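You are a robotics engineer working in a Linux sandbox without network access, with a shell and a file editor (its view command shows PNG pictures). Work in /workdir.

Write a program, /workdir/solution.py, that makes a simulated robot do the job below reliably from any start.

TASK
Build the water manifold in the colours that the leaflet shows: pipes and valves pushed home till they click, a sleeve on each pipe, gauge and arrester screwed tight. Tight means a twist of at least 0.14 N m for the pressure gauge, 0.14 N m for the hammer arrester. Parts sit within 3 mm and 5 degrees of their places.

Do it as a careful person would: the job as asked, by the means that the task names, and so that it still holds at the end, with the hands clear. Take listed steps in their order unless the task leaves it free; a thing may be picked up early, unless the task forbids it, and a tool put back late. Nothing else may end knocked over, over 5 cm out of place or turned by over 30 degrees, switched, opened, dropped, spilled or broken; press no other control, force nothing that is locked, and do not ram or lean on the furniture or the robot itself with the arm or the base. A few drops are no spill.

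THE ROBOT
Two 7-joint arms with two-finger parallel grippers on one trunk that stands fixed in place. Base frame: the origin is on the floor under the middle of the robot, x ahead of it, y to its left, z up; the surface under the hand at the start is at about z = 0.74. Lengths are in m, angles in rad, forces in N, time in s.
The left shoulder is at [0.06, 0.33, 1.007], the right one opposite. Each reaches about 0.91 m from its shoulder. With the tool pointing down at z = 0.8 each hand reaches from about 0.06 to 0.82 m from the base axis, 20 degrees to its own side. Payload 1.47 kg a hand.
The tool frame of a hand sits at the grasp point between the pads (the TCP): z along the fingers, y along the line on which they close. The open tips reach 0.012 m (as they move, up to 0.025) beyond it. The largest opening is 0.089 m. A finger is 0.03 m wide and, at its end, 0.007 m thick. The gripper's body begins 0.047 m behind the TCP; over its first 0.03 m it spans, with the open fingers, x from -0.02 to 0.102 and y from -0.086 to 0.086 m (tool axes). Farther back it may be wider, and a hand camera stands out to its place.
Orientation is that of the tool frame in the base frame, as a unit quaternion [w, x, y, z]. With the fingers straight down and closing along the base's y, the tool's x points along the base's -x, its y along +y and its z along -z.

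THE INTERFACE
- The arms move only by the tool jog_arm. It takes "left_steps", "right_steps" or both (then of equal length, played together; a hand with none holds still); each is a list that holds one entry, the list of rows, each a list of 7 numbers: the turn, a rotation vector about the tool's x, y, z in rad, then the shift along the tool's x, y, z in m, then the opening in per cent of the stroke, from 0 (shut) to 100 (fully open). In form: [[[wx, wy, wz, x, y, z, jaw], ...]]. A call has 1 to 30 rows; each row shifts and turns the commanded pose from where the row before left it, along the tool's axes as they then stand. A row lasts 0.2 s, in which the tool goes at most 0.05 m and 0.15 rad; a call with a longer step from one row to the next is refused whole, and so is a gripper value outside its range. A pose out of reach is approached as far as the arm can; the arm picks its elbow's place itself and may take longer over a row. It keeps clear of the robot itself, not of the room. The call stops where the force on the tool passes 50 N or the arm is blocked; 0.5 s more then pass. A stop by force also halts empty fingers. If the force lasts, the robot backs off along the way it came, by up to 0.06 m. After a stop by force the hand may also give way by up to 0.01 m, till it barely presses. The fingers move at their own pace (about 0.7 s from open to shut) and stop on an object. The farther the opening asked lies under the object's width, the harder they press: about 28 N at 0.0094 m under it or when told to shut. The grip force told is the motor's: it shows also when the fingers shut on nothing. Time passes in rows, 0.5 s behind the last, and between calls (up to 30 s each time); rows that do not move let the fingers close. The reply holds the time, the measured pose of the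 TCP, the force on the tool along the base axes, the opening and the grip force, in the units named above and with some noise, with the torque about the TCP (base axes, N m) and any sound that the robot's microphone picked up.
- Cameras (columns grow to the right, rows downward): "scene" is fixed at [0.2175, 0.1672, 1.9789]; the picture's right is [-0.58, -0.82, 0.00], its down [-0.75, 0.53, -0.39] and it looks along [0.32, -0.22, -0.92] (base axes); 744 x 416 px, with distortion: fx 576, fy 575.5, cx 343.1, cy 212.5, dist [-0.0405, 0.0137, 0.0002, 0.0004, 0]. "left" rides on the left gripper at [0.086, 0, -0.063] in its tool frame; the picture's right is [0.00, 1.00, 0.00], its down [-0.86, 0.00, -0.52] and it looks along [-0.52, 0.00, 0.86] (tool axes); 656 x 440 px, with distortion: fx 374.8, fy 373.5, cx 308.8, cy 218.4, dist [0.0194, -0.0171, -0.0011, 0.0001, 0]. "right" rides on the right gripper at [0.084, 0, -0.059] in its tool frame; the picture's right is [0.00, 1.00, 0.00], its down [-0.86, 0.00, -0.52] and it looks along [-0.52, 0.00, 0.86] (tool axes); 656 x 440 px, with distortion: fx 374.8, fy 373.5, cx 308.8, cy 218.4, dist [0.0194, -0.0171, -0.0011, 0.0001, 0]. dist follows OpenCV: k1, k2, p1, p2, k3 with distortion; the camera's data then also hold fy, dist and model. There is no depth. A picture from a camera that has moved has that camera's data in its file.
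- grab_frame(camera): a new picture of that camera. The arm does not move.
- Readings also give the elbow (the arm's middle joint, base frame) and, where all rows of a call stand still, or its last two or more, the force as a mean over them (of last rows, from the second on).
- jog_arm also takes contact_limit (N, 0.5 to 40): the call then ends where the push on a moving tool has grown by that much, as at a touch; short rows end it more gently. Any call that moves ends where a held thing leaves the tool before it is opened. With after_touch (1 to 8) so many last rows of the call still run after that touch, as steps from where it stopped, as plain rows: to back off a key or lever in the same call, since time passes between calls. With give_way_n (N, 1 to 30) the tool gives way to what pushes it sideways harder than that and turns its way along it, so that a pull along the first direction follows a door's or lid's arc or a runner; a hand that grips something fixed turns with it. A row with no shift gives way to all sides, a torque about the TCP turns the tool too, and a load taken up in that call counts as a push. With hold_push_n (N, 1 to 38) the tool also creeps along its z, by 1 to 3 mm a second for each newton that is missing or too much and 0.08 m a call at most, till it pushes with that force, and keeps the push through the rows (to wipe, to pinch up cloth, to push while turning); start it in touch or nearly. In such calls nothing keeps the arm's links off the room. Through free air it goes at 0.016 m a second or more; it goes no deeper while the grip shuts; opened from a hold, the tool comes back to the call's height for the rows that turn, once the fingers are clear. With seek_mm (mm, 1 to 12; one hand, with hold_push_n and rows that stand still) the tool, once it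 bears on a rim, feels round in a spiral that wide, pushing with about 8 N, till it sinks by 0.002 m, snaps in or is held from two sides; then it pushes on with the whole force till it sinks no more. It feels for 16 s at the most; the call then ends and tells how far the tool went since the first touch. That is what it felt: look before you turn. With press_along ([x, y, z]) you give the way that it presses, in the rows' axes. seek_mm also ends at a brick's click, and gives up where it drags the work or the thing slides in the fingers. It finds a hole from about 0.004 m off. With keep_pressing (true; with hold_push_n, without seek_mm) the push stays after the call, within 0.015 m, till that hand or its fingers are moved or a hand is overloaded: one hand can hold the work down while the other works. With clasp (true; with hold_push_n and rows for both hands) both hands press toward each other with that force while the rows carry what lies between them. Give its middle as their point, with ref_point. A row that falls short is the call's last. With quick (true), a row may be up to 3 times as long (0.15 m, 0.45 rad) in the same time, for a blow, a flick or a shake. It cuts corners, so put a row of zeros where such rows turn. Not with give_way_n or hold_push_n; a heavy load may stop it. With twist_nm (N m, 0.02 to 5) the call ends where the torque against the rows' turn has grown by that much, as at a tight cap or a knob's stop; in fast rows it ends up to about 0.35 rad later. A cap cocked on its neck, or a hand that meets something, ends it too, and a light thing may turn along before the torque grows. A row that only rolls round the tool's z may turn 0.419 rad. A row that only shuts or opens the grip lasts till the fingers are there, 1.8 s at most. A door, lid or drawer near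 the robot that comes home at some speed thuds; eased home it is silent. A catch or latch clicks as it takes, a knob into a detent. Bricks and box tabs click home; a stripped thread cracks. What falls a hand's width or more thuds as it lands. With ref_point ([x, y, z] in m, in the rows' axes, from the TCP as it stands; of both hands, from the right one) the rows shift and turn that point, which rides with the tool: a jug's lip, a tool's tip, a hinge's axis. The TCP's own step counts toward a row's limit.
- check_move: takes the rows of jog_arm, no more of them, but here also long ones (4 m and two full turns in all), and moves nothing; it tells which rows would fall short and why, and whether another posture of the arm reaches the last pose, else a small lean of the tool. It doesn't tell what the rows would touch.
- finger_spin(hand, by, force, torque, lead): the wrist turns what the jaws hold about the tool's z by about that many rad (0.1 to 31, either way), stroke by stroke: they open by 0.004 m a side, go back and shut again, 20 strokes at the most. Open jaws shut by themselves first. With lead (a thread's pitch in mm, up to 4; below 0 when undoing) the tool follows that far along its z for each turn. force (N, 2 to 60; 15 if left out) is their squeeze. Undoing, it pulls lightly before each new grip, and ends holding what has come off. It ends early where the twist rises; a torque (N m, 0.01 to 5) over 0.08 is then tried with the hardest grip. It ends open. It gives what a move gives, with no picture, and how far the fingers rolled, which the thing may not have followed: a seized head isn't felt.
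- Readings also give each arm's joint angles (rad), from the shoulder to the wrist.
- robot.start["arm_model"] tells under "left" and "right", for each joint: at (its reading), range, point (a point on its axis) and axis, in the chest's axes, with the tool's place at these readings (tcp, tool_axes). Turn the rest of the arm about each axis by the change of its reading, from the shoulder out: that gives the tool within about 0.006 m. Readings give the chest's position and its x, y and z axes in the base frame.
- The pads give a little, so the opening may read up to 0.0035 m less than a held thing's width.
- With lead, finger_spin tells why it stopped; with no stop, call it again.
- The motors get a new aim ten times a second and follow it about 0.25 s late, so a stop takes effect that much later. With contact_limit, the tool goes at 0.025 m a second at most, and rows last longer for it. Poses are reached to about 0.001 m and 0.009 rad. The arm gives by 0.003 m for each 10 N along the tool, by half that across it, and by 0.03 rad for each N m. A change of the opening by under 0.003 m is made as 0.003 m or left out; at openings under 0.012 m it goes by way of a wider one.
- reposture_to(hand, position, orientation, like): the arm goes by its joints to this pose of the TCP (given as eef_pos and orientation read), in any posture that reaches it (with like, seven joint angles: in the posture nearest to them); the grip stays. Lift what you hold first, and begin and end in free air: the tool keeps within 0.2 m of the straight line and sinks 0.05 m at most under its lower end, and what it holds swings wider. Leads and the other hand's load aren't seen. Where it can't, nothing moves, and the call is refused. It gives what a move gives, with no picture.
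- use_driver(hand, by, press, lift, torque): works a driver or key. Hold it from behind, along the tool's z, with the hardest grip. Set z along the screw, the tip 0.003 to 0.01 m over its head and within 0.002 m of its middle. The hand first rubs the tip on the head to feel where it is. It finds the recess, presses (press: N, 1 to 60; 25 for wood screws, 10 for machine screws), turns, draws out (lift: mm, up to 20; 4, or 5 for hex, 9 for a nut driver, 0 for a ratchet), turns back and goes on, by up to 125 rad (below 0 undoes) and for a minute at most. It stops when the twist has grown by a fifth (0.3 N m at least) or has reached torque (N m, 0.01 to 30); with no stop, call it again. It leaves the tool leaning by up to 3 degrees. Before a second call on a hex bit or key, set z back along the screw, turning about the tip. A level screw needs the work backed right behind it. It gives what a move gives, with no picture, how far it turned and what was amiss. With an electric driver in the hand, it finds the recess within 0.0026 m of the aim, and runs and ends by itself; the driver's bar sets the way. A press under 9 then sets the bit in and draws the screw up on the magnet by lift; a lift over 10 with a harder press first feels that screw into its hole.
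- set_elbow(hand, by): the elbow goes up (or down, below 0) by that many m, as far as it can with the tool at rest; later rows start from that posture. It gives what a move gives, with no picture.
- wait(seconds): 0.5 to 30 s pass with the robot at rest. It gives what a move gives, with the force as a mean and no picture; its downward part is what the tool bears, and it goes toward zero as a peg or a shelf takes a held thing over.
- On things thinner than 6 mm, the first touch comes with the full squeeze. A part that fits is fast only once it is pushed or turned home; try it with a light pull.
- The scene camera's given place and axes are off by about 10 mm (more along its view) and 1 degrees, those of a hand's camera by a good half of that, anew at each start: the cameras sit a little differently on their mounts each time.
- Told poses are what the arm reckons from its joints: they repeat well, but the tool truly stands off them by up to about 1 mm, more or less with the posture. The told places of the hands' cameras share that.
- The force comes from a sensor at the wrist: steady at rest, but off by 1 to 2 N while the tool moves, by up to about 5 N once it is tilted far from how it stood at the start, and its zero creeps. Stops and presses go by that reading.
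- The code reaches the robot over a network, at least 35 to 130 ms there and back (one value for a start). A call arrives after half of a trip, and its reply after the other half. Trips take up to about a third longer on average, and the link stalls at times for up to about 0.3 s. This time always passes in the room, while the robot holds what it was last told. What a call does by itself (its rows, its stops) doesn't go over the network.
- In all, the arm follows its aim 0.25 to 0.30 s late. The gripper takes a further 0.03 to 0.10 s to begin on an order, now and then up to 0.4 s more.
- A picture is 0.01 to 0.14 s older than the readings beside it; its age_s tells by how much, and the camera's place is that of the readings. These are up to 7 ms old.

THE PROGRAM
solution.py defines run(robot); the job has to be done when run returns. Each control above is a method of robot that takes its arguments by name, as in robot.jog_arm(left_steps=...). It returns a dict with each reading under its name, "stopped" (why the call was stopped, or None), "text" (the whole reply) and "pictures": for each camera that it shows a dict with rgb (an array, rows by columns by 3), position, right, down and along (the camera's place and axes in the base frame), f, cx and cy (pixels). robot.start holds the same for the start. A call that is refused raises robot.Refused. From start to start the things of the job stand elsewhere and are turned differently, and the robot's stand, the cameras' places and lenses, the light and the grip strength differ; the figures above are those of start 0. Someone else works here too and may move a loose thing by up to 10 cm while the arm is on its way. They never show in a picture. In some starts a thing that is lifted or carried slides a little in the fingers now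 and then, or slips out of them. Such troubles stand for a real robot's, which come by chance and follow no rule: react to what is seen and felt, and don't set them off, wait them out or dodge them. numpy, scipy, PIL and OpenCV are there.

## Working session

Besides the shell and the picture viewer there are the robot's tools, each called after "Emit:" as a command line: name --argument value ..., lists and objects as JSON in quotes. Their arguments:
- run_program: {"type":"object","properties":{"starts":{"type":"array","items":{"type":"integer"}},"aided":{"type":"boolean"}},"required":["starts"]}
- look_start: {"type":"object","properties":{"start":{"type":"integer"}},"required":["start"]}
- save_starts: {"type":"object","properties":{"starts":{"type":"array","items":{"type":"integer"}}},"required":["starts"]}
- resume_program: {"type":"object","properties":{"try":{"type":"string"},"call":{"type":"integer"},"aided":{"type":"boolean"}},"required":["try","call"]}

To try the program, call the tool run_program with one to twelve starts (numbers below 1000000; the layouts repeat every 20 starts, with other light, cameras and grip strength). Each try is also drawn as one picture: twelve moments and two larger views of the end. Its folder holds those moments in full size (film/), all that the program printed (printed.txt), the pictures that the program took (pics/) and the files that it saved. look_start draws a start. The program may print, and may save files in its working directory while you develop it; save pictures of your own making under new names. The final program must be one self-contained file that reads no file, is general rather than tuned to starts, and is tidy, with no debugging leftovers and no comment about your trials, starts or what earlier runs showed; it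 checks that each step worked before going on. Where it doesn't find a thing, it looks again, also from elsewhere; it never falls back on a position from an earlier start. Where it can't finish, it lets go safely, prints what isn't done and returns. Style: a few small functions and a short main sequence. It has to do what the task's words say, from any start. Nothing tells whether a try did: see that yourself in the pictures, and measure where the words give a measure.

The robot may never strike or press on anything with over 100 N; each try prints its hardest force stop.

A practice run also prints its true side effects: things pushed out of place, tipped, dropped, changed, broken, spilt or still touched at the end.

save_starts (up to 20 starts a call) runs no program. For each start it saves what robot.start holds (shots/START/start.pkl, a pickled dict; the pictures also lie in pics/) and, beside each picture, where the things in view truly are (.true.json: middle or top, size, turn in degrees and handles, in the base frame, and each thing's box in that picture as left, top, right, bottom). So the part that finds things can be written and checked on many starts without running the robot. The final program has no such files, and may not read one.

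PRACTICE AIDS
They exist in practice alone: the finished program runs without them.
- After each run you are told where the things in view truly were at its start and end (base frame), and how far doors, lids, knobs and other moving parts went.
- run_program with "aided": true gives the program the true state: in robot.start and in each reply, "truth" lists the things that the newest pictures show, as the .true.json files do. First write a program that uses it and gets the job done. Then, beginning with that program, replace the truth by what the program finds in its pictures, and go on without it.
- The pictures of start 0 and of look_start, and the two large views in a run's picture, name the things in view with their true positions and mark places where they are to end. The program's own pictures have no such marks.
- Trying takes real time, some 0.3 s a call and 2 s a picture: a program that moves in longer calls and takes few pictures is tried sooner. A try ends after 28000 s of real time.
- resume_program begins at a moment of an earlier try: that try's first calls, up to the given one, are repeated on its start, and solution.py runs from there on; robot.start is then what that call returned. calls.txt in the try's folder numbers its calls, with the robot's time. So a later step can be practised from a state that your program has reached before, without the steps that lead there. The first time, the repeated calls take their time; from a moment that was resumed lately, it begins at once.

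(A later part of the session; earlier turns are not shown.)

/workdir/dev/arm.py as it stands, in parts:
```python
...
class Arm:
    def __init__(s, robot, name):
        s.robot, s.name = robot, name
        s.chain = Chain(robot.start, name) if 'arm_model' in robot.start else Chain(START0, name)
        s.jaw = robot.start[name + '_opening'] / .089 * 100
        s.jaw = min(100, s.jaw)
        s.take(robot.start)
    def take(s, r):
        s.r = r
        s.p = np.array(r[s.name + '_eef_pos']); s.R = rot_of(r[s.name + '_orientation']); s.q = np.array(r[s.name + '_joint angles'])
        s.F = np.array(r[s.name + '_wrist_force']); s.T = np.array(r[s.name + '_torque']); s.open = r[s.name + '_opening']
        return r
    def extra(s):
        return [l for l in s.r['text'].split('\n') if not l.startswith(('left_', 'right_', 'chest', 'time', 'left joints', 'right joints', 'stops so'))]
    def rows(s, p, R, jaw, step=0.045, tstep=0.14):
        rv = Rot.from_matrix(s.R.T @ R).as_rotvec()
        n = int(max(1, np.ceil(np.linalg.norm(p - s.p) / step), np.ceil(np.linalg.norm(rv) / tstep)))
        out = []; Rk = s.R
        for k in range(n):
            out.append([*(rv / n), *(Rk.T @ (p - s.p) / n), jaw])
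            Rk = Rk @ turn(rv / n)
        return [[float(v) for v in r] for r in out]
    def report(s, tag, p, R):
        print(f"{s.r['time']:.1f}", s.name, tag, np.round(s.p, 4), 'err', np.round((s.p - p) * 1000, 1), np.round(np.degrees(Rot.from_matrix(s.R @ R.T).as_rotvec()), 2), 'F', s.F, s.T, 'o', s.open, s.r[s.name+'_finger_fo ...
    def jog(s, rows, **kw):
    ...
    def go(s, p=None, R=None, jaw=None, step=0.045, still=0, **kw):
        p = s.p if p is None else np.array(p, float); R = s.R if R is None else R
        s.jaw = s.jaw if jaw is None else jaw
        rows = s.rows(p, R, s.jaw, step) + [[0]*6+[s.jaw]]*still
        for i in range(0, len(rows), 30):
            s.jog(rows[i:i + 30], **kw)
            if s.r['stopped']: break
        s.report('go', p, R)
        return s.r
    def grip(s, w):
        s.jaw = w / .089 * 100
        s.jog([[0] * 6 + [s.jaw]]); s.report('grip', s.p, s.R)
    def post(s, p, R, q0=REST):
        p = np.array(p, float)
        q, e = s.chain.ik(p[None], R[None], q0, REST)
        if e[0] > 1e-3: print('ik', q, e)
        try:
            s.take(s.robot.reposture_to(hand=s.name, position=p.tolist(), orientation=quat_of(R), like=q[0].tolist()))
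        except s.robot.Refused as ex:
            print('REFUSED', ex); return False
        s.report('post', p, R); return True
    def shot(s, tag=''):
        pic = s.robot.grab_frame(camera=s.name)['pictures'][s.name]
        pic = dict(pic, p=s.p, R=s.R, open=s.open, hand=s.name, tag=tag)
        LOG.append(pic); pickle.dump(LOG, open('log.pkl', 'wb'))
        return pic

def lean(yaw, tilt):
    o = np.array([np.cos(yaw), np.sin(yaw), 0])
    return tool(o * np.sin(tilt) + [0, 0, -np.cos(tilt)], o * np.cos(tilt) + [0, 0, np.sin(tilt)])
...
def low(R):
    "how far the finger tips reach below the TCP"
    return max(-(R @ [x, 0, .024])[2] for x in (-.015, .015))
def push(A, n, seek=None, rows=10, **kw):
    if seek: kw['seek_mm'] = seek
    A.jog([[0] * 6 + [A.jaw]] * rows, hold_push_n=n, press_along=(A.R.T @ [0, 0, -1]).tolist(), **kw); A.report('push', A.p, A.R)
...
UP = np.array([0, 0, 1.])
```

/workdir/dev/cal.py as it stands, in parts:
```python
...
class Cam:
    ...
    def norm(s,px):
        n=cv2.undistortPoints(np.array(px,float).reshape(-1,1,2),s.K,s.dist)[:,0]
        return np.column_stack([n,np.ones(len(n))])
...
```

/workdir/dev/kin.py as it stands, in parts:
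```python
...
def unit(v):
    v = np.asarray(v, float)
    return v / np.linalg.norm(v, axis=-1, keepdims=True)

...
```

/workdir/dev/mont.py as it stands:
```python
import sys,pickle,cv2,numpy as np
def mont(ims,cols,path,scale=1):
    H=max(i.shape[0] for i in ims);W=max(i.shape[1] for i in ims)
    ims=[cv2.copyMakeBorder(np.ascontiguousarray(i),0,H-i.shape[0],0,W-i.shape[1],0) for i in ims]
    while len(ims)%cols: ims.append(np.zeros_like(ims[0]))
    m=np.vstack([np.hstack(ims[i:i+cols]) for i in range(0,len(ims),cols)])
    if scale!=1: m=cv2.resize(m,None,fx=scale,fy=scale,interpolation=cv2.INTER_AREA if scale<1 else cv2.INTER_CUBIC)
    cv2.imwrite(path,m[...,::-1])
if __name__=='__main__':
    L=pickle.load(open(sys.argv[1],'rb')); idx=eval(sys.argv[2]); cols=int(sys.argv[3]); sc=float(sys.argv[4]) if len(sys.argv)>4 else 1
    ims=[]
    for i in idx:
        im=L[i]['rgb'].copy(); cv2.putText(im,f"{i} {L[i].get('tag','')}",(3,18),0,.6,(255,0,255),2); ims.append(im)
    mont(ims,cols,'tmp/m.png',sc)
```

Emit:
resume_program --try "runs/005_start0" --call 54 --aided true

```text
start 0: the program ran to its end; ended at 145 s after 68 calls; force stops 0; side effects: pex gauge is still touched; picture: runs/006_start0/film.png
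truly, at the start (base frame, m): marker sleeve middle [0.749, 0.05, 0.75], turned 14.0 degrees; marker sleeve middle [0.396, -0.01, 0.75], turned -22.0 degrees; marker sleeve middle [0.823, 0.088, 0.75], turned -155.0 degrees; marker sleeve middle [0.478, 0.125, 0.75], turned 135.0 degrees; marker sleeve middle [0.773, -0.068, 0.75], turned 179.0 degrees; marker sleeve middle [0.677, 0.144, 0.75], turned -56.0 degrees; pipe stub middle [0.557, 0.179, 0.793], turned -90.0 degrees; pipe stub middle [0.557, 0.131, 0.793], turned -90.0 degrees; pipe stub middle [0.557, 0.083, 0.793], turned -90.0 degrees; pipe stub middle [0.613, 0.179, 0.793], turned -90.0 degrees; pipe stub middle [0.613, 0.131, 0.793], turned -90.0 degrees; pipe stub middle [0.613, 0.083, 0.793], turned -90.0 degrees; shut-off valve middle [0.441, -0.405, 0.751], turned 2.0 degrees; shut-off valve middle [0.609, -0.52, 0.751], turned -158.0 degrees; shut-off valve middle [0.454, -0.313, 0.751], turned -167.0 degrees; shut-off valve middle [0.768, -0.196, 0.751], turned -58.0 degrees
truly, at the end (base frame, m): marker sleeve middle [0.749, 0.05, 0.75], turned 14.0 degrees; marker sleeve middle [0.595, -0.07, 0.835], turned -18.0 degrees; marker sleeve middle [0.823, 0.088, 0.75], turned -155.0 degrees; marker sleeve middle [0.478, 0.125, 0.75], turned 135.0 degrees; marker sleeve middle [0.773, -0.068, 0.75], turned 179.0 degrees; marker sleeve middle [0.677, 0.144, 0.75], turned -56.0 degrees; pipe stub middle [0.557, 0.179, 0.793], turned -90.0 degrees; pipe stub middle [0.557, 0.131, 0.793], turned -90.0 degrees; pipe stub middle [0.595, -0.07, 0.846], turned -101.0 degrees; pipe stub middle [0.613, 0.179, 0.793], turned -90.0 degrees; pipe stub middle [0.613, 0.131, 0.793], turned -90.0 degrees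; pipe stub middle [0.613, 0.083, 0.793], turned -90.0 degrees; shut-off valve middle [0.441, -0.405, 0.751], turned 2.0 degrees; shut-off valve middle [0.609, -0.52, 0.751], turned -158.0 degrees; shut-off valve middle [0.318, -0.087, 0.751], turned 53.0 degrees; shut-off valve middle [0.768, -0.196, 0.751], turned -58.0 degrees
 0.] F [-0.1  0.2  0.2] [-0.03  0.   -0.01] o 0.0499 28.2  
118.4 left go [0.7548 0.1365 0.9892] err [-0.8  0.1 -0.8] [ 0.04  0.13 -0.1 ] F [-0.1  0.  -1. ] [-0.01 -0.01  0.01] o 0.0499 27.8  
121.1 left post [ 0.4512 -0.0801  0.9894] err [ 1.2 -0.1 -0.6] [-0.01  0.18  0.08] F [-0.1  0.2 -1.1] [-0.04 -0.02  0.  ] o 0.0499 27.5 [ 0.5  0.1  0.3  2.  -0.1  0.7  0.1] 
123.5 left go [ 0.4496 -0.0803  0.7914] err [-0.4 -0.3  1.4] [0. 0. 0.] F [-0.1  0.3 -1. ] [-0.05 -0.02 -0.01] o 0.0496 27.4  
125.1 left go [ 0.4499 -0.0805  0.7858] err [-0.1 -0.5  5.8] [ 0.06 -0.15  0.03] F [0.2 0.5 0.4] [0.   0.01 0.  ] o 0.0496 27.6  ["stopped in row 5 (left hand): the force on the tool changed by as much as was asked; the commanded pose now lies on the row's line, as far along as the tool got"]
126.5 left grip [ 0.4501 -0.08    0.7857] err [0. 0. 0.] [0. 0. 0.] F [-0.1  0.2 -0.3] [-0.05 -0.02  0.  ] o 0.0704 0.2  
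127.9 left go [ 0.4487 -0.0798  0.936 ] err [-1.4  0.2  0.3] [ 0.06 -0.15  0.03] F [ 0.2  0.3 -0.3] [-0.04  0.01 -0.01] o 0.0704 0.2  
130.4 left post [0.4506 0.3491 1.0002] err [ 0.6 -0.9  0.2] [0.   0.08 0.  ] F [ 0.   0.1 -0.2] [-0.02  0.   -0.01] o 0.0704 0.0 [ 0.  -0.5 -0.1  2.6 -0.   0.8 -0. ] 
132.0 right post [ 0.4496 -0.0778  0.9497] err [-0.4  2.2 -0.3] [-0.23 -0.23  0.  ] F [ 0.5  0.3 -0.2] [-0.03  0.08  0.  ] o 0.04 0.2 [ 0.3 -0.   0.3  2.1 -0.   1.   0.6] 
133.2 right grip [ 0.4505 -0.0802  0.9503] err [0. 0. 0.] [0. 0. 0.] F [0.5 0.3 0.3] [-0.05  0.07 -0.01] o 0.0749 0.1  
134.9 right go [ 0.4492 -0.079   0.7876] err [-0.8  1.  -0.4] [-0.    0.11 -0.  ] F [0.4 0.3 0.2] [-0.03  0.07  0.01] o 0.0749 0.0  
136.7 right grip [ 0.4494 -0.079   0.788 ] err [0. 0. 0.] [0. 0. 0.] F [0.4 0.  0.2] [0.   0.06 0.  ] o 0.0496 27.7  
138.4 right go [ 0.4498 -0.0813  0.9994] err [-0.2 -1.3 -0.6] [-0.    0.11 -0.  ] F [ 0.3  0.4 -0.8] [-0.06  0.04 -0.01] o 0.0496 27.4  
140.6 right post [ 0.5937 -0.2632  1.0001] err [-0.7  1.8  0.1] [-0.23  0.11  0.23] F [ 0.7 -0.1 -0.7] [ 0.02  0.1  -0.01] o 0.0496 27.7 [ 0.   0.2  0.1  1.7 -0.   1.2  0.1] 
142.8 right go [ 0.5948 -0.2661  0.8645] err [ 0.4 -1.1 -0.5] [-0.    0.11 -0.  ] F [ 0.3 -0.3 -1.1] [0.05 0.05 0.  ] o 0.0496 27.7  
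144.8 right go [ 0.5958 -0.2641  0.8546] err [ 1.   2.  15.1] [ 0.23 -0.23  0.11] F [ 2.4  2.  -0.5] [0.11 0.05 0.01] o 0.0496 28.5  ["stopped in row 7 (right hand): the force on the tool changed by as much as was asked; the commanded pose now lies on the row's line, as far along as the tool got"]
```

```bash
cd /workdir; ls runs; cut -c1-260 runs/006*/printed.txt | head -32;  python3 dev/mont.py runs/006*/log.pkl "range(len(L))" 5 .5; tail -3 runs/006*/calls.txt
```

```text
002_start1
003_start0
004_start0
005_start0
006_start0
62.8 right go [ 0.4163 -0.216   0.9984] err [-0.5 -0.2  0.4] [-0.11 -0.03 -0.1 ] F [ 0.4  0.4 -0.1] [-0.02  0.03  0.  ] o 0.0602 0.0  
65.1 right post [0.4164 0.0072 0.9398] err [-0.6  0.2 -0.2] [-0.02 -0.16 -0.04] F [ 0.  -0.1 -0.1] [ 0.01  0.01 -0.01] o 0.0602 0.1 [ 0.3 -0.1  0.4  2.3  0.   0.7  0. ] 
66.2 right grip [0.4173 0.0071 0.9402] err [0. 0. 0.] [0. 0. 0.] F [ 0.3 -0.2 -0.2] [0.04 0.04 0.  ] o 0.0448 0.0  
67.8 right go [0.416  0.0065 0.768 ] err [-1.  -0.5 -1.1] [-0.05  0.1   0.11] F [ 0.1 -0.1  0.5] [ 0.01  0.04 -0.01] o 0.0448 0.0  
69.3 right grip [0.4161 0.0066 0.7683] err [0. 0. 0.] [0. 0. 0.] F [ 0.2 -0.2  0.3] [0.03 0.04 0.  ] o 0.023 28.3  
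70.9 right go [0.4164 0.0071 0.9407] err [-0.6  0.1  0.7] [0. 0. 0.] F [ 0.4 -0.1  0.4] [ 0.    0.08 -0.01] o 0.023 28.1  
73.1 right post [ 0.5938 -0.0686  0.9493] err [-1.   1.4  0.2] [-0.06  0.04  0.15] F [ 0.6 -0.1 -0.2] [0.02 0.08 0.  ] o 0.023 27.8 [ 0.3  0.3  0.2  1.9 -0.1  0.8  0.1] 
74.7 right go [ 0.5957 -0.0713  0.9243] err [ 0.9 -1.3  0.2] [0.11 0.02 0.01] F [ 0.7  0.  -0.1] [0.01 0.11 0.  ] o 0.023 27.9  
76.1 right go [ 0.5964 -0.0707  0.9192] err [ 0.7  0.6 54.9] [0. 0. 0.] F [0.6 0.  0.3] [0.02 0.08 0.  ] o 0.023 27.4  ["stopped in row 3 (right hand): the force on the tool changed by as much as was asked; the commanded pose now lies on the row's line, as far
77.2 right grip [ 0.5964 -0.0708  0.9192] err [0. 0. 0.] [0. 0. 0.] F [ 0.9  0.  -0.2] [0.01 0.12 0.  ] o 0.0339 0.0  
78.5 right go [ 0.5954 -0.0714  1.039 ] err [-1.  -0.6 -0.2] [-0.02  0.11  0.  ] F [ 0.5 -0.2  0. ] [ 0.03  0.08 -0.01] o 0.0339 0.0  
[([0.749, 0.05, 0.75], 14.0, 0), ([0.595, -0.071, 0.835], -18.0, 0), ([0.823, 0.088, 0.75], -155.0, 0), ([0.478, 0.125, 0.75], 135.0, 0), ([0.773, -0.068, 0.75], 179.0, 0), ([0.677, 0.144, 0.75], -56.0, 0)]
80.4 right post [ 0.4284 -0.2013  0.9602] err [-0.4 -0.1  0.2] [ 0.08 -0.2   0.2 ] F [ 0.6  0.3 -0.2] [-0.04  0.1  -0.02] o 0.0339 0.0 [ 0.  -0.4  0.4  2.5 -0.1  0.8  0.9] 
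81.4 right grip [ 0.4289 -0.2006  0.96  ] err [0. 0. 0.] [0. 0. 0.] F [ 0.2 -0.1  0.4] [ 0.02  0.06 -0.01] o 0.0499 0.1  
82.9 right go [ 0.4287 -0.2007  0.7982] err [-0.1  0.5  0.2] [ 0.29  0.05 -0.31] F [0.5 0.3 0.4] [-0.02  0.09 -0.02] o 0.0499 0.1  
84.2 right grip [ 0.4286 -0.2012  0.7981] err [0. 0. 0.] [0. 0. 0.] F [ 0.3 -0.1  0. ] [0.01 0.04 0.  ] o 0.0269 27.5  
86.0 right go [ 0.4283 -0.2005  1.0103] err [-0.5  0.7  0.3] [-0.04 -0.11  0.11] F [ 0.   0.  -0.1] [0. 0. 0.] o 0.0 22.5  ['heard: thud', 'stopped in row 5 (right hand): the held thing left the tool; the commanded pose is now the measured one']
88.5 right post [ 0.5945 -0.0707  0.9789] err [-0.3 -0.7 -0.1] [-0.03 -0.06  0.23] F [ 0.4 -0.2  0. ] [0.05 0.07 0.  ] o 0.0 22.7 [ 0.4  0.2  0.1  1.8 -0.2  0.9  0.6] 
90.2 right go [ 0.5949 -0.07    0.9544] err [0.4 0.7 0.5] [0. 0. 0.] F [0.3 0.1 0.3] [-0.01  0.07 -0.01] o 0.0 22.9  
92.7 right go [ 0.595  -0.0701  0.9186] err [ 0.1 -0.1 -0.8] [0. 0. 0.] F [ 0.3 -0.3  0.4] [0.05 0.08 0.  ] o 0.0 22.5  
94.5 right down [ 0.5954 -0.0698  0.9174] err [0. 0. 0.] [0. 0. 0.] F [-0.4 -0.3  3. ] [0.01 0.07 0.  ] o 0.0 22.3  
96.1 right down [ 0.5956 -0.0697  0.9173] err [0. 0. 0.] [0. 0. 0.] F [-2.6 -1.5  7.7] [-0.05  0.17  0.01] o 0.0 21.7  
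97.7 right down [ 0.5958 -0.0696  0.9173] err [0. 0. 0.] [0. 0. 0.] F [-4.7 -2.8 11.8] [-0.06  0.24  0.02] o 0.0 21.6  
99.3 right down [ 0.5958 -0.0695  0.9173] err [0. 0. 0.] [0. 0. 0.] F [-5.5 -3.5 15.5] [-0.08  0.34  0.02] o 0.0 22.2  
101.0 right down [ 0.5956 -0.0695  0.9173] err [0. 0. 0.] [0. 0. 0.] F [-4.6 -3.8 19.1] [-0.07  0.38  0.02] o 0.0 22.0  
102.6 right down [ 0.5958 -0.0694  0.9172] err [0. 0. 0.] [0. 0. 0.] F [-6.6 -4.5 22.8] [-0.14  0.39  0.02] o 0.0 21.6  
103.4 right go [ 0.5955 -0.0696  0.9173] err [-0.3 -0.2 -5.9] [ 0.02  0.11 -0.11] F [-3.6 -3.1 14.7] [-0.04  0.24  0.01] o 0.0 22.1  
105.5 right grip [ 0.5951 -0.0699  0.9174] err [0. 0. 0.] [0. 0. 0.] F [ 0.2 -0.4  0.1] [0.06 0.04 0.01] o 0.04 0.0  
106.7 right go [ 0.5951 -0.0692  1.0065] err [  0.    0.7 -10.9] [-0.02  0.11  0.11] F [0.3 0.1 0.2] [-0.02  0.04 -0.01] o 0.04 0.1  
[([0.441, -0.405, 0.751], 2.0, 90), ([0.609, -0.52, 0.751], -158.0, 90), ([0.318, -0.087, 0.751], 53.0, 90), ([0.768, -0.196, 0.751], -58.0, 90)]
108.7 right post [ 0.4497 -0.3504  1.    ] err [-0.3 -0.4  0. ] [ 0.23 -0.04  0.04] F [0.6 0.2 0.2] [-0.04  0.12 -0.02] o 0.04 0.1 [-0.  -0.5 -0.   2.6  0.   0.8 -0.1] 
112.4 left post [0.7563 0.1362 0.9897] err [ 0.7 -0.2 -0.3] [-0.03  0.01 -0.06] F [-0.3  0.1 -0.2] [-0.02 -0.05  0.  ] o 0.089 0.0 [ 0.2  0.6  0.1  1.2 -0.1  1.   0. ] 
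120 142.9 s grab_frame
121 144.8 s jog_arm
122 144.9 s grab_frame
```

View /workdir/tmp/m.png

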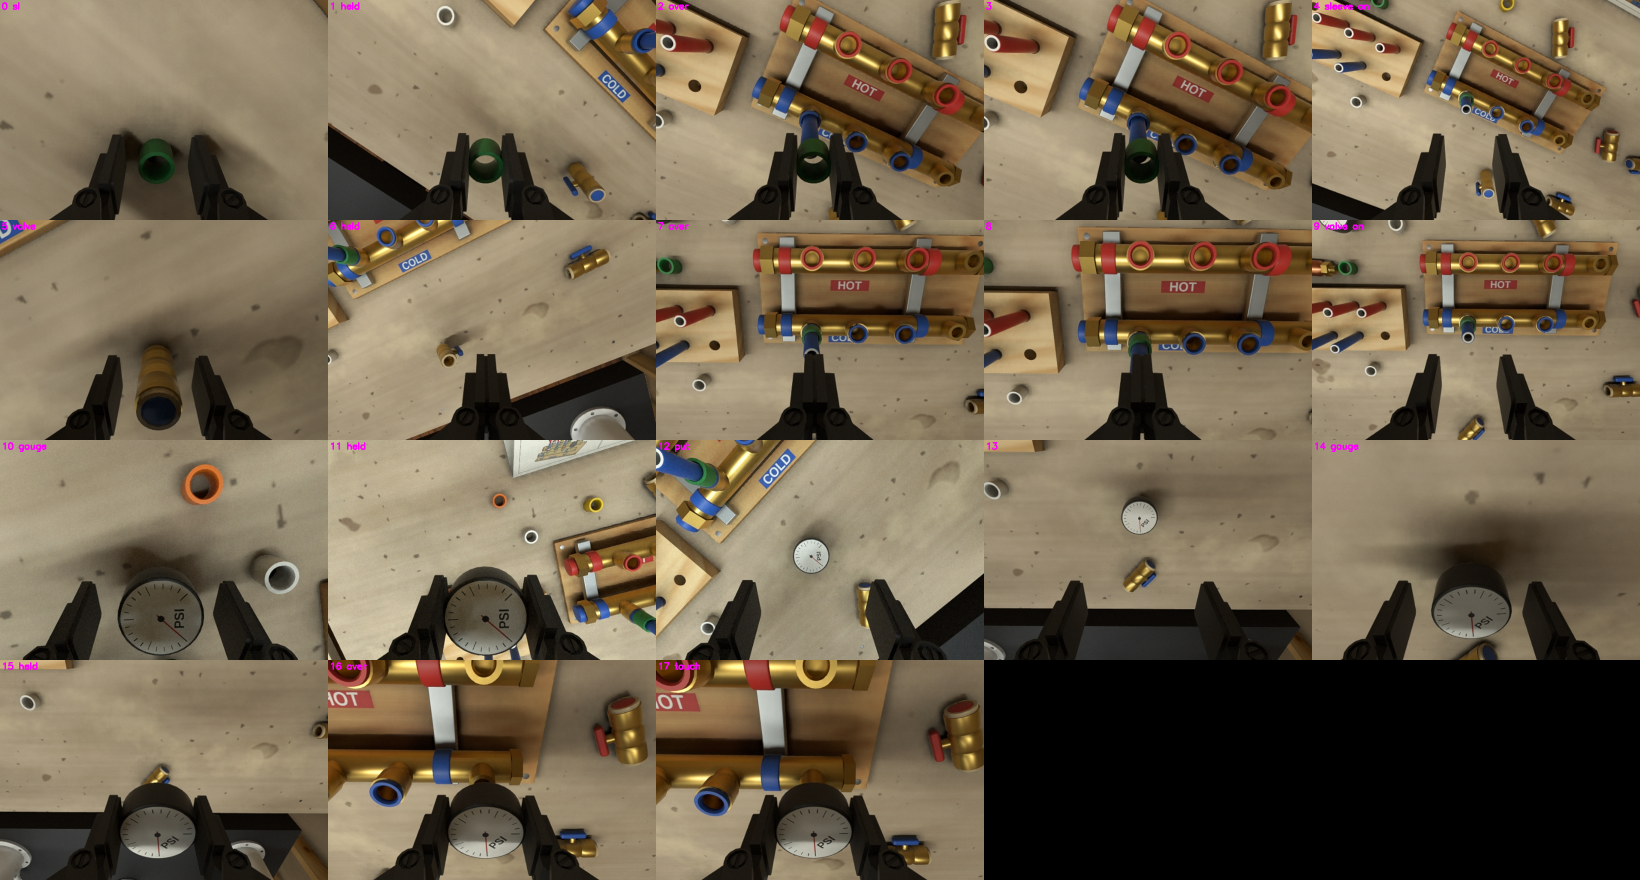

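```bash
cd /workdir; python3 - <<'EOF'
s=open('/workdir/dev/arm.py').read()
s=s.replace("        s.take(robot.start)\n","        s.take(robot.start); s.cp, s.cR = s.p, s.R\n")
s=s.replace("rv = Rot.from_matrix(s.R.T @ R).as_rotvec()","rv = Rot.from_matrix(s.cR.T @ R).as_rotvec()").replace("np.linalg.norm(p - s.p) / step","np.linalg.norm(p - s.cp) / step").replace("Rk = s.R\n","Rk = s.cR\n").replace("(p - s.p) / n","(p - s.cp) / n")
s=s.replace("p = s.p if p is None else np.array(p, float); R = s.R if R is None else R","p = s.cp if p is None else np.array(p, float); R = s.cR if R is None else R")
s=s.replace("        s.report('go', p, R)","        s.cp, s.cR = p, R\n        if s.r['stopped']: s.cp = s.p\n        s.report('go', p, R)")
s=s.replace("        s.report('post', p, R); return","        s.cp, s.cR = p, R; s.report('post', p, R); return")
s=s.replace("'err', np.round((s.p - p) * 1000, 1), np.round(np.degrees(Rot.from_matrix(s.R @ R.T).as_rotvec()), 2)","'e', np.round((s.p - p) * 1000, 1)")
s=s.replace("s.extra() or ''","' | '.join(s.extra()).replace('the force on the tool changed by as much as was asked; the commanded pose now lies on the row\\'s line, as far along as the tool got','touch')")
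s+='''
def spin(A, **kw):
    A.take(A.robot.finger_spin(hand=A.name, **kw)); A.cp, A.cR = A.p, A.R; A.jaw = A.open / .00089; A.report('spin', A.p, A.R); print(A.q)
'''
open('/workdir/dev/arm.py','w').write(s)
EOF
cat dev/kin.py dev/model0.py dev/arm.py > solution.py; cat >> solution.py <<'EOF'

def run(robot):
    A = Arm(robot, 'right'); B = Arm(robot, 'left'); A.jaw = 0
    d = np.radians
    A.go([.5946, -.265, .8546], still=3)
    push(A, 4, rows=8); A.cp = A.p
    A.shot('in')
    for k in range(3):
        spin(A, by=3.0, lead=1.4, torque=.2); A.shot('spin')
    spin(A, by=25, lead=1.4, torque=.2); A.shot('spin')
    spin(A, by=3, lead=1.4, torque=.25); A.shot('spin')
    A.go(A.p + .1 * UP); A.shot()
    print([t for t in A.r.get('truth', [])])
EOF
```

```text
(no output)
```

Emit:
resume_program --try "runs/006_start0" --call 122

```text
start 0: the program ran to its end; ended at 287 s after 15 calls; force stops 0; side effects: none; picture: runs/007_start0/film.png
truly, at the start (base frame, m): marker sleeve middle [0.749, 0.05, 0.75], turned 14.0 degrees; marker sleeve middle [0.396, -0.01, 0.75], turned -22.0 degrees; marker sleeve middle [0.823, 0.088, 0.75], turned -155.0 degrees; marker sleeve middle [0.478, 0.125, 0.75], turned 135.0 degrees; marker sleeve middle [0.773, -0.068, 0.75], turned 179.0 degrees; marker sleeve middle [0.677, 0.144, 0.75], turned -56.0 degrees; pipe stub middle [0.557, 0.179, 0.793], turned -90.0 degrees; pipe stub middle [0.557, 0.131, 0.793], turned -90.0 degrees; pipe stub middle [0.557, 0.083, 0.793], turned -90.0 degrees; pipe stub middle [0.613, 0.179, 0.793], turned -90.0 degrees; pipe stub middle [0.613, 0.131, 0.793], turned -90.0 degrees; pipe stub middle [0.613, 0.083, 0.793], turned -90.0 degrees; shut-off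 valve middle [0.441, -0.405, 0.751], turned 2.0 degrees; shut-off valve middle [0.609, -0.52, 0.751], turned -158.0 degrees; shut-off valve middle [0.454, -0.313, 0.751], turned -167.0 degrees; shut-off valve middle [0.768, -0.196, 0.751], turned -58.0 degrees
truly, at the end (base frame, m): marker sleeve middle [0.749, 0.05, 0.75], turned 14.0 degrees; marker sleeve middle [0.595, -0.07, 0.835], turned -18.0 degrees; marker sleeve middle [0.823, 0.088, 0.75], turned -155.0 degrees; marker sleeve middle [0.478, 0.125, 0.75], turned 135.0 degrees; marker sleeve middle [0.773, -0.068, 0.75], turned 179.0 degrees; marker sleeve middle [0.677, 0.144, 0.75], turned -56.0 degrees; pipe stub middle [0.557, 0.179, 0.793], turned -90.0 degrees; pipe stub middle [0.557, 0.131, 0.793], turned -90.0 degrees; pipe stub middle [0.613, 0.179, 0.793], turned -90.0 degrees; pipe stub middle [0.613, 0.131, 0.793], turned -90.0 degrees; pipe stub middle [0.613, 0.083, 0.793], turned -90.0 degrees; shut-off valve middle [0.441, -0.405, 0.751], turned 2.0 degrees; shut-off valve middle [0.609, -0.52, 0.751], turned -158.0 degrees; shut-off valve middle [0.587, -0.07, 0.903], turned -90.0 degrees; shut-off valve middle [0.768, -0.196, 0.751], turned -58.0 degrees; shut-off valve middle [0.617, -0.41, 0.751], turned 120.0 degrees
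144.3 right go [ 0.5951 -0.2643  0.8542] e [ 0.5  0.7 -0.4] F [ 1.2  3.4 -0.3] [ 0.09  0.07 -0.02] o 0.0496 27.8  
146.5 right push [ 0.5951 -0.2643  0.8542] e [0. 0. 0.] F [-0.7  3.   3.4] [ 0.12  0.11 -0.02] o 0.0496 28.0  
154.8 right spin [ 0.5933 -0.2663  0.8516] e [0. 0. 0.] F [0.6 0.2 0. ] [-0.02  0.09 -0.01] o 0.0736 0.0  fingers rolled: 3.002 | strokes: 2
[ 0.494  0.384 -0.408  1.925  0.192  0.869  2.986]
178.6 right spin [ 0.5947 -0.264   0.8522] e [0. 0. 0.] F [0.5 0.  0. ] [ 0.01  0.07 -0.01] o 0.0736 0.0  fingers rolled: 3.002 | strokes: 3
[ 0.642  0.419 -0.571  1.915  0.281  0.887  2.798]
202.6 right spin [ 0.5945 -0.2641  0.852 ] e [0. 0. 0.] F [0.4 0.4 0.5] [-0.05  0.06  0.  ] o 0.0736 0.1  fingers rolled: 3.002 | strokes: 3
[ 0.689  0.435 -0.625  1.909  0.314  0.899  2.639]
272.8 right spin [ 0.5945 -0.2645  0.8508] e [0. 0. 0.] F [0.6 0.4 0.2] [-0.06  0.1   0.  ] o 0.0733 0.0  fingers rolled: 15.359 | strokes: 7 | stopped: the twist at the wrist rose to the torque asked for
[ 0.618  0.421 -0.548  1.909  0.279  0.894  1.969]
285.1 right spin [ 0.5939 -0.2652  0.8508] e [0. 0. 0.] F [0.8 0.4 0. ] [-0.05  0.13  0.  ] o 0.0733 0.2  fingers rolled: 0.017 | strokes: 2 | stopped: the twist at the wrist rose to the torque asked for
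[ 0.634  0.421 -0.565  1.913  0.29   0.892  2.094]
286.5 right go [ 0.594  -0.2655  0.9504] e [ 0.1 -0.3 -0.4] F [ 0.6  0.3 -0.1] [-0.05  0.1   0.  ] o 0.0733 0.0  
[]
```

```bash
cd /workdir; python3 dev/mont.py runs/007*/log.pkl "range(len(L))" 4 .5; tail -1 runs/007*/calls.txt; head -c 1200 runs/007*/printed.txt
```

```text
137 286.6 s grab_frame
144.3 right go [ 0.5951 -0.2643  0.8542] e [ 0.5  0.7 -0.4] F [ 1.2  3.4 -0.3] [ 0.09  0.07 -0.02] o 0.0496 27.8  
146.5 right push [ 0.5951 -0.2643  0.8542] e [0. 0. 0.] F [-0.7  3.   3.4] [ 0.12  0.11 -0.02] o 0.0496 28.0  
154.8 right spin [ 0.5933 -0.2663  0.8516] e [0. 0. 0.] F [0.6 0.2 0. ] [-0.02  0.09 -0.01] o 0.0736 0.0  fingers rolled: 3.002 | strokes: 2
[ 0.494  0.384 -0.408  1.925  0.192  0.869  2.986]
178.6 right spin [ 0.5947 -0.264   0.8522] e [0. 0. 0.] F [0.5 0.  0. ] [ 0.01  0.07 -0.01] o 0.0736 0.0  fingers rolled: 3.002 | strokes: 3
[ 0.642  0.419 -0.571  1.915  0.281  0.887  2.798]
202.6 right spin [ 0.5945 -0.2641  0.852 ] e [0. 0. 0.] F [0.4 0.4 0.5] [-0.05  0.06  0.  ] o 0.0736 0.1  fingers rolled: 3.002 | strokes: 3
[ 0.689  0.435 -0.625  1.909  0.314  0.899  2.639]
272.8 right spin [ 0.5945 -0.2645  0.8508] e [0. 0. 0.] F [0.6 0.4 0.2] [-0.06  0.1   0.  ] o 0.0733 0.0  fingers rolled: 15.359 | strokes: 7 | stopped: the twist at the wrist rose to the torque asked for
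[ 0.618  0.421 -0.548  1.909  0.279  0.894  1.969]
285.1 right spin [ 0.5939 -0.2652  0.8508] e [0. 0. 0.] F [0.8 0.4 0. ] [-0.05  0.13  0.  ] o 0.0733 0.2  fingers rolled: 0.017 | strokes: 2 |
```

View /workdir/tmp/m.png

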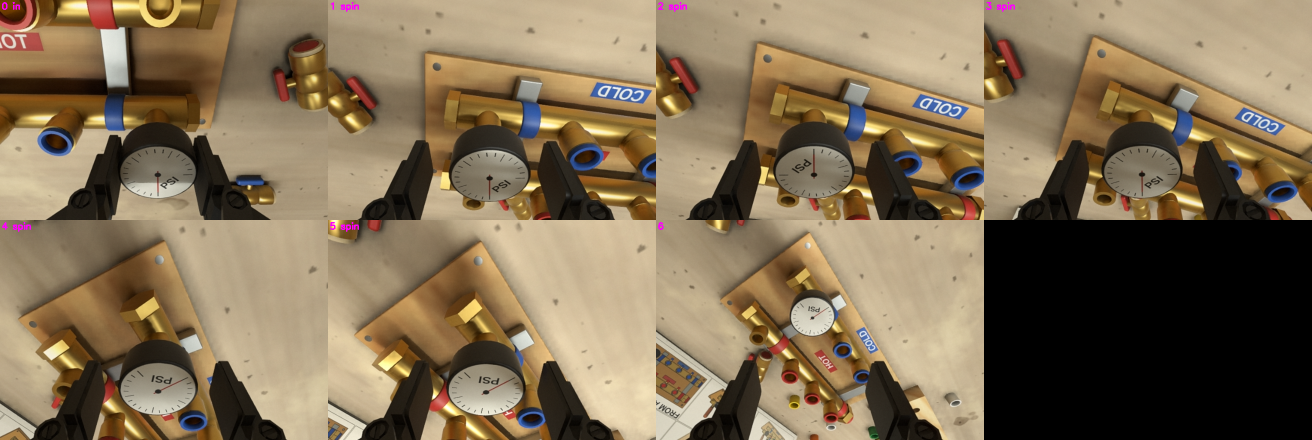

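```bash
cd /workdir
cat dev/kin.py dev/model0.py dev/arm.py > solution.py; cat >> solution.py <<'EOF'

def run(robot):
    A = Arm(robot, 'right'); B = Arm(robot, 'left')
    d = np.radians
    A.go(A.p + .08 * UP); A.post([.45, -.35, 1.0], lean(0, d(20)))
    tip = np.array([.6746, .1625, .753]); a = unit([.0037, .1044, 0])
    R = lean(np.arctan2(-a[1], -a[0]), d(45)); h = low(R) + .002
    corner = R @ [-.015, 0, .022]; corner[2] = 0
    g = tip + a * .07 - corner; g[2] = .74 + h
    B.post(g + .2 * UP, R); B.grip(.04); B.go(g, step=.02, contact_limit=6); B.shot('arr'); B.grip(0); B.go(g + .2 * UP); B.shot('held')
    rel = R.T @ (tip - g); spot = np.array([.43, -.03, .74])
    R2 = lean(d(-130), d(-45)); g2 = spot - R2 @ rel
    B.post(g2 + .15 * UP, R2); B.go(g2 + .005 * UP); B.go(g2 - .005 * UP, step=.002, contact_limit=3); B.shot('down')
    B.grip(.05); B.go(B.p + .1 * UP); B.shot('stood')
    B.post([.45, .35, 1.0], lean(0, d(20)))
    A.post(spot + .2 * UP, lean(0, 0)); A.grip(.05); A.shot(); A.go(spot + .095 * UP, step=.02, contact_limit=4); A.shot('arr'); A.grip(0); A.go(spot + .25 * UP); A.shot('held')
    port = np.array([.6846, -.265, .812])
    A.go([.55, -.265, 1.0]); A.post(port + .15 * UP, lean(0, 0)); A.go(port + .1 * UP, still=3); A.shot('over'); A.go(port + .08 * UP, step=.003, contact_limit=5); A.shot('touch')
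    push(A, 6, seek=3, rows=3); A.shot('seek')
    spin(A, by=31, lead=1.0, torque=.25); A.shot('spin')
    A.go(A.p + .1 * UP); A.shot()
EOF
```

```text
(no output)
```

Emit:
resume_program --try "runs/007_start0" --call 137

```text
start 0: the program ran to its end; ended at 418 s after 37 calls; force stops 0; side effects: none; picture: runs/008_start0/film.png
truly, at the start (base frame, m): marker sleeve middle [0.749, 0.05, 0.75], turned 14.0 degrees; marker sleeve middle [0.396, -0.01, 0.75], turned -22.0 degrees; marker sleeve middle [0.823, 0.088, 0.75], turned -155.0 degrees; marker sleeve middle [0.478, 0.125, 0.75], turned 135.0 degrees; marker sleeve middle [0.773, -0.068, 0.75], turned 179.0 degrees; marker sleeve middle [0.677, 0.144, 0.75], turned -56.0 degrees; pipe stub middle [0.557, 0.179, 0.793], turned -90.0 degrees; pipe stub middle [0.557, 0.131, 0.793], turned -90.0 degrees; pipe stub middle [0.557, 0.083, 0.793], turned -90.0 degrees; pipe stub middle [0.613, 0.179, 0.793], turned -90.0 degrees; pipe stub middle [0.613, 0.131, 0.793], turned -90.0 degrees; pipe stub middle [0.613, 0.083, 0.793], turned -90.0 degrees; shut-off valve middle [0.441, -0.405, 0.751], turned 2.0 degrees; shut-off valve middle [0.609, -0.52, 0.751], turned -158.0 degrees; shut-off valve middle [0.454, -0.313, 0.751], turned -167.0 degrees; shut-off valve middle [0.768, -0.196, 0.751], turned -58.0 degrees
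truly, at the end (base frame, m): marker sleeve middle [0.749, 0.05, 0.75], turned 14.0 degrees; marker sleeve middle [0.595, -0.07, 0.835], turned -18.0 degrees; marker sleeve middle [0.823, 0.088, 0.75], turned -155.0 degrees; marker sleeve middle [0.478, 0.125, 0.75], turned 135.0 degrees; marker sleeve middle [0.773, -0.068, 0.75], turned 179.0 degrees; marker sleeve middle [0.677, 0.144, 0.75], turned -56.0 degrees; pipe stub middle [0.557, 0.179, 0.793], turned -90.0 degrees; pipe stub middle [0.557, 0.131, 0.793], turned -90.0 degrees; pipe stub middle [0.595, -0.07, 0.846], turned -101.0 degrees; pipe stub middle [0.613, 0.179, 0.793], turned -90.0 degrees; pipe stub middle [0.613, 0.131, 0.793], turned -90.0 degrees; pipe stub middle [0.613, 0.083, 0.793], turned -90.0 degrees; shut-off valve middle [0.441, -0.405, 0.751], turned 2.0 degrees; shut-off valve middle [0.587, -0.07, 0.903], turned -90.0 degrees; shut-off valve middle [0.768, -0.196, 0.751], turned -58.0 degrees; shut-off valve middle [0.617, -0.41, 0.751], turned 120.0 degrees
 0.0269 27.7  
306.6 left go [0.6771 0.2374 0.9693] e [-0.2 -0.  -0.3] F [-0.2  0.1 -1. ] [ 0.01 -0.03  0.03] o 0.0269 28.7  
309.3 left post [ 0.4193 -0.0425  0.9655] e [-0.   0.2  0.6] F [ 0.   0.2 -0.8] [-0.03  0.02 -0.01] o 0.0269 27.7 [ 0.8  0.4  0.4  1.7 -0.8  1.6 -0.9] 
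310.7 left go [ 0.4194 -0.043   0.8208] e [ 0.1 -0.3  0.9] F [-0.2 -0.3 -0.9] [ 0.02 -0.01  0.01] o 0.0269 27.7  
312.3 left go [ 0.4189 -0.0427  0.8158] e [-0.4 -0.   5.9] F [-0.1  0.2 -0.3] [ 0.02 -0.01  0.  ] o 0.0269 27.9  stopped in row 5 (left hand): touch
313.5 left grip [ 0.4189 -0.0427  0.8158] e [0. 0. 0.] F [ 0.   0.1 -0.4] [ 0.03 -0.02  0.  ] o 0.0496 0.1  
314.7 left go [ 0.4189 -0.0418  0.9153] e [ 0.   0.9 -0.5] F [ 0.   0.2 -0.5] [ 0.02 -0.03 -0.01] o 0.0496 0.0  
317.5 left post [0.4505 0.3496 0.9999] e [ 0.5 -0.4 -0.1] F [ 0.1 -0.1 -0.2] [0.01 0.01 0.01] o 0.0496 0.0 [-0.  -0.5 -0.   2.6  0.   0.8 -0.1] 
319.4 right post [ 0.429  -0.0287  0.9394] e [-1.   1.3 -0.6] F [0.7 0.2 0.4] [-0.02  0.11  0.  ] o 0.0733 0.1 [ 0.4  0.1  0.3  2.1 -0.   1.   0.7] 
320.6 right grip [ 0.43   -0.03    0.9396] e [0. 0. 0.] F [0.4 0.2 0.1] [-0.04  0.07  0.  ] o 0.0506 0.0  
325.5 right go [ 0.4297 -0.0299  0.835 ] e [-0.3  0.1  0. ] F [ 0.7 -0.3  0. ] [0.05 0.1  0.  ] o 0.0506 0.0  
326.9 right grip [ 0.4297 -0.03    0.8352] e [0. 0. 0.] F [0.4 0.1 0. ] [0.03 0.07 0.  ] o 0.0262 27.7  
328.3 right go [ 0.4296 -0.0305  0.9895] e [-0.4 -0.5 -0.5] F [ 0.7 -0.1 -0.7] [0.   0.11 0.01] o 0.0262 27.5  
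330.2 right go [ 0.5504 -0.2647  1.0006] e [0.4 0.3 0.6] F [ 0.6  0.2 -0.6] [-0.01  0.09  0.  ] o 0.0262 28.0  
331.9 right post [ 0.6854 -0.2653  0.961 ] e [ 0.8 -0.3 -1. ] F [ 0.6  0.2 -0.9] [-0.04  0.09  0.01] o 0.0262 27.8 [ 0.1  0.6  0.   1.3 -0.   1.3  0.1] 
333.5 right go [ 0.6842 -0.2651  0.9122] e [-0.4 -0.1  0.2] F [ 0.5  0.1 -0.7] [-0.01  0.08  0.01] o 0.0262 27.6  
335.4 right go [ 0.686  -0.264   0.9019] e [1.4 1.  9.9] F [3.3 1.5 0.4] [-0.02  0.08 -0.02] o 0.0262 27.6  stopped in row 6 (right hand): touch
352.9 right push [ 0.6864 -0.2638  0.9018] e [0. 0. 0.] F [ 0.4 -0.4  5. ] [-0.12  0.01 -0.1 ] o 0.0262 28.2  the right tool went since the first touch: [0.0005, 0.0002, -0.0002]
416.4 right spin [ 0.6854 -0.2633  0.9003] e [0. 0. 0.] F [ 0.6 -0.2 -0.3] [0.03 0.1  0.01] o 0.0403 0.0  fingers rolled: 18.675 | strokes: 7
[ 0.431  0.663 -0.464  1.365  0.302  1.199  2.847]
417.9 right go [ 0.6844 -0.2632  1.0001] e [-1.   0.1 -0.2] F [0.5 0.2 0.1] [-0.03  0.1   0.02] o 0.0403 0.1
```

```bash
cd /workdir; python3 dev/mont.py runs/008*/log.pkl "range(len(L))" 4 .55; tail -1 runs/008*/calls.txt; head -n 12 runs/008*/printed.txt | cut -c1-200
```

```text
174 417.9 s grab_frame
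287.6 right go [ 0.5938 -0.2648  1.0301] e [-0.6  0.5 -0.9] F [ 1.   0.6 -0.3] [-0.07  0.16 -0.01] o 0.0733 0.0  
291.0 right post [ 0.4499 -0.3499  1.0001] e [-0.1  0.1  0.1] F [0.7 0.6 0.5] [-0.08  0.15 -0.04] o 0.0733 0.0 [-0.  -0.6 -0.   2.6 -0.   0.8 -0.1] 
293.8 left post [0.6775 0.2375 0.9691] e [ 0.2  0.1 -0.5] F [-0.1 -0.1 -0.1] [ 0.   -0.02  0.02] o 0.0694 0.1 [-0.4  0.6  0.5  1.4  0.5  1.3 -1.8] 
295.0 left grip [0.6774 0.2374 0.9691] e [0. 0. 0.] F [-0.2  0.  -0.1] [ 0.   -0.03  0.02] o 0.0397 0.1  
303.7 left go [0.6772 0.2376 0.7687] e [-0.1  0.2 -0.9] F [-0.2 -0.1 -0.1] [ 0.   -0.03  0.02] o 0.0397 0.0  
304.8 left grip [0.6773 0.2376 0.769 ] e [0. 0. 0.] F [-0.4  0.3  0.6] [-0.03  0.    0.  ] o 0.0269 27.7  
306.6 left go [0.6771 0.2374 0.9693] e [-0.2 -0.  -0.3] F [-0.2  0.1 -1. ] [ 0.01 -0.03  0.03] o 0.0269 28.7  
309.3 left post [ 0.4193 -0.0425  0.9655] e [-0.   0.2  0.6] F [ 0.   0.2 -0.8] [-0.03  0.02 -0.01] o 0.0269 27.7 [ 0.8  0.4  0.4  1.7 -0.8  1.6 -0.9] 
310.7 left go [ 0.4194 -0.043   0.8208] e [ 0.1 -0.3  0.9] F [-0.2 -0.3 -0.9] [ 0.02 -0.01  0.01] o 0.0269 27.7  
312.3 left go [ 0.4189 -0.0427  0.8158] e [-0.4 -0.   5.9] F [-0.1  0.2 -0.3] [ 0.02 -0.01  0.  ] o 0.0269 27.9  stopped in row 5 (left hand): touch
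313.5 left grip [ 0.4189 -0.0427  0.8158] e [0. 0. 0.] F [ 0.   0.1 -0.4] [ 0.03 -0.02  0.  ] o 0.0496 0.1  
314.7 left go [ 0.4189 -0.0418  0.9153] e [ 0.   0.9 -0.5] F [ 0.   0.2 -0.5] [ 0.02 -0.03 -0.01] o 0.0496 0.0  
```

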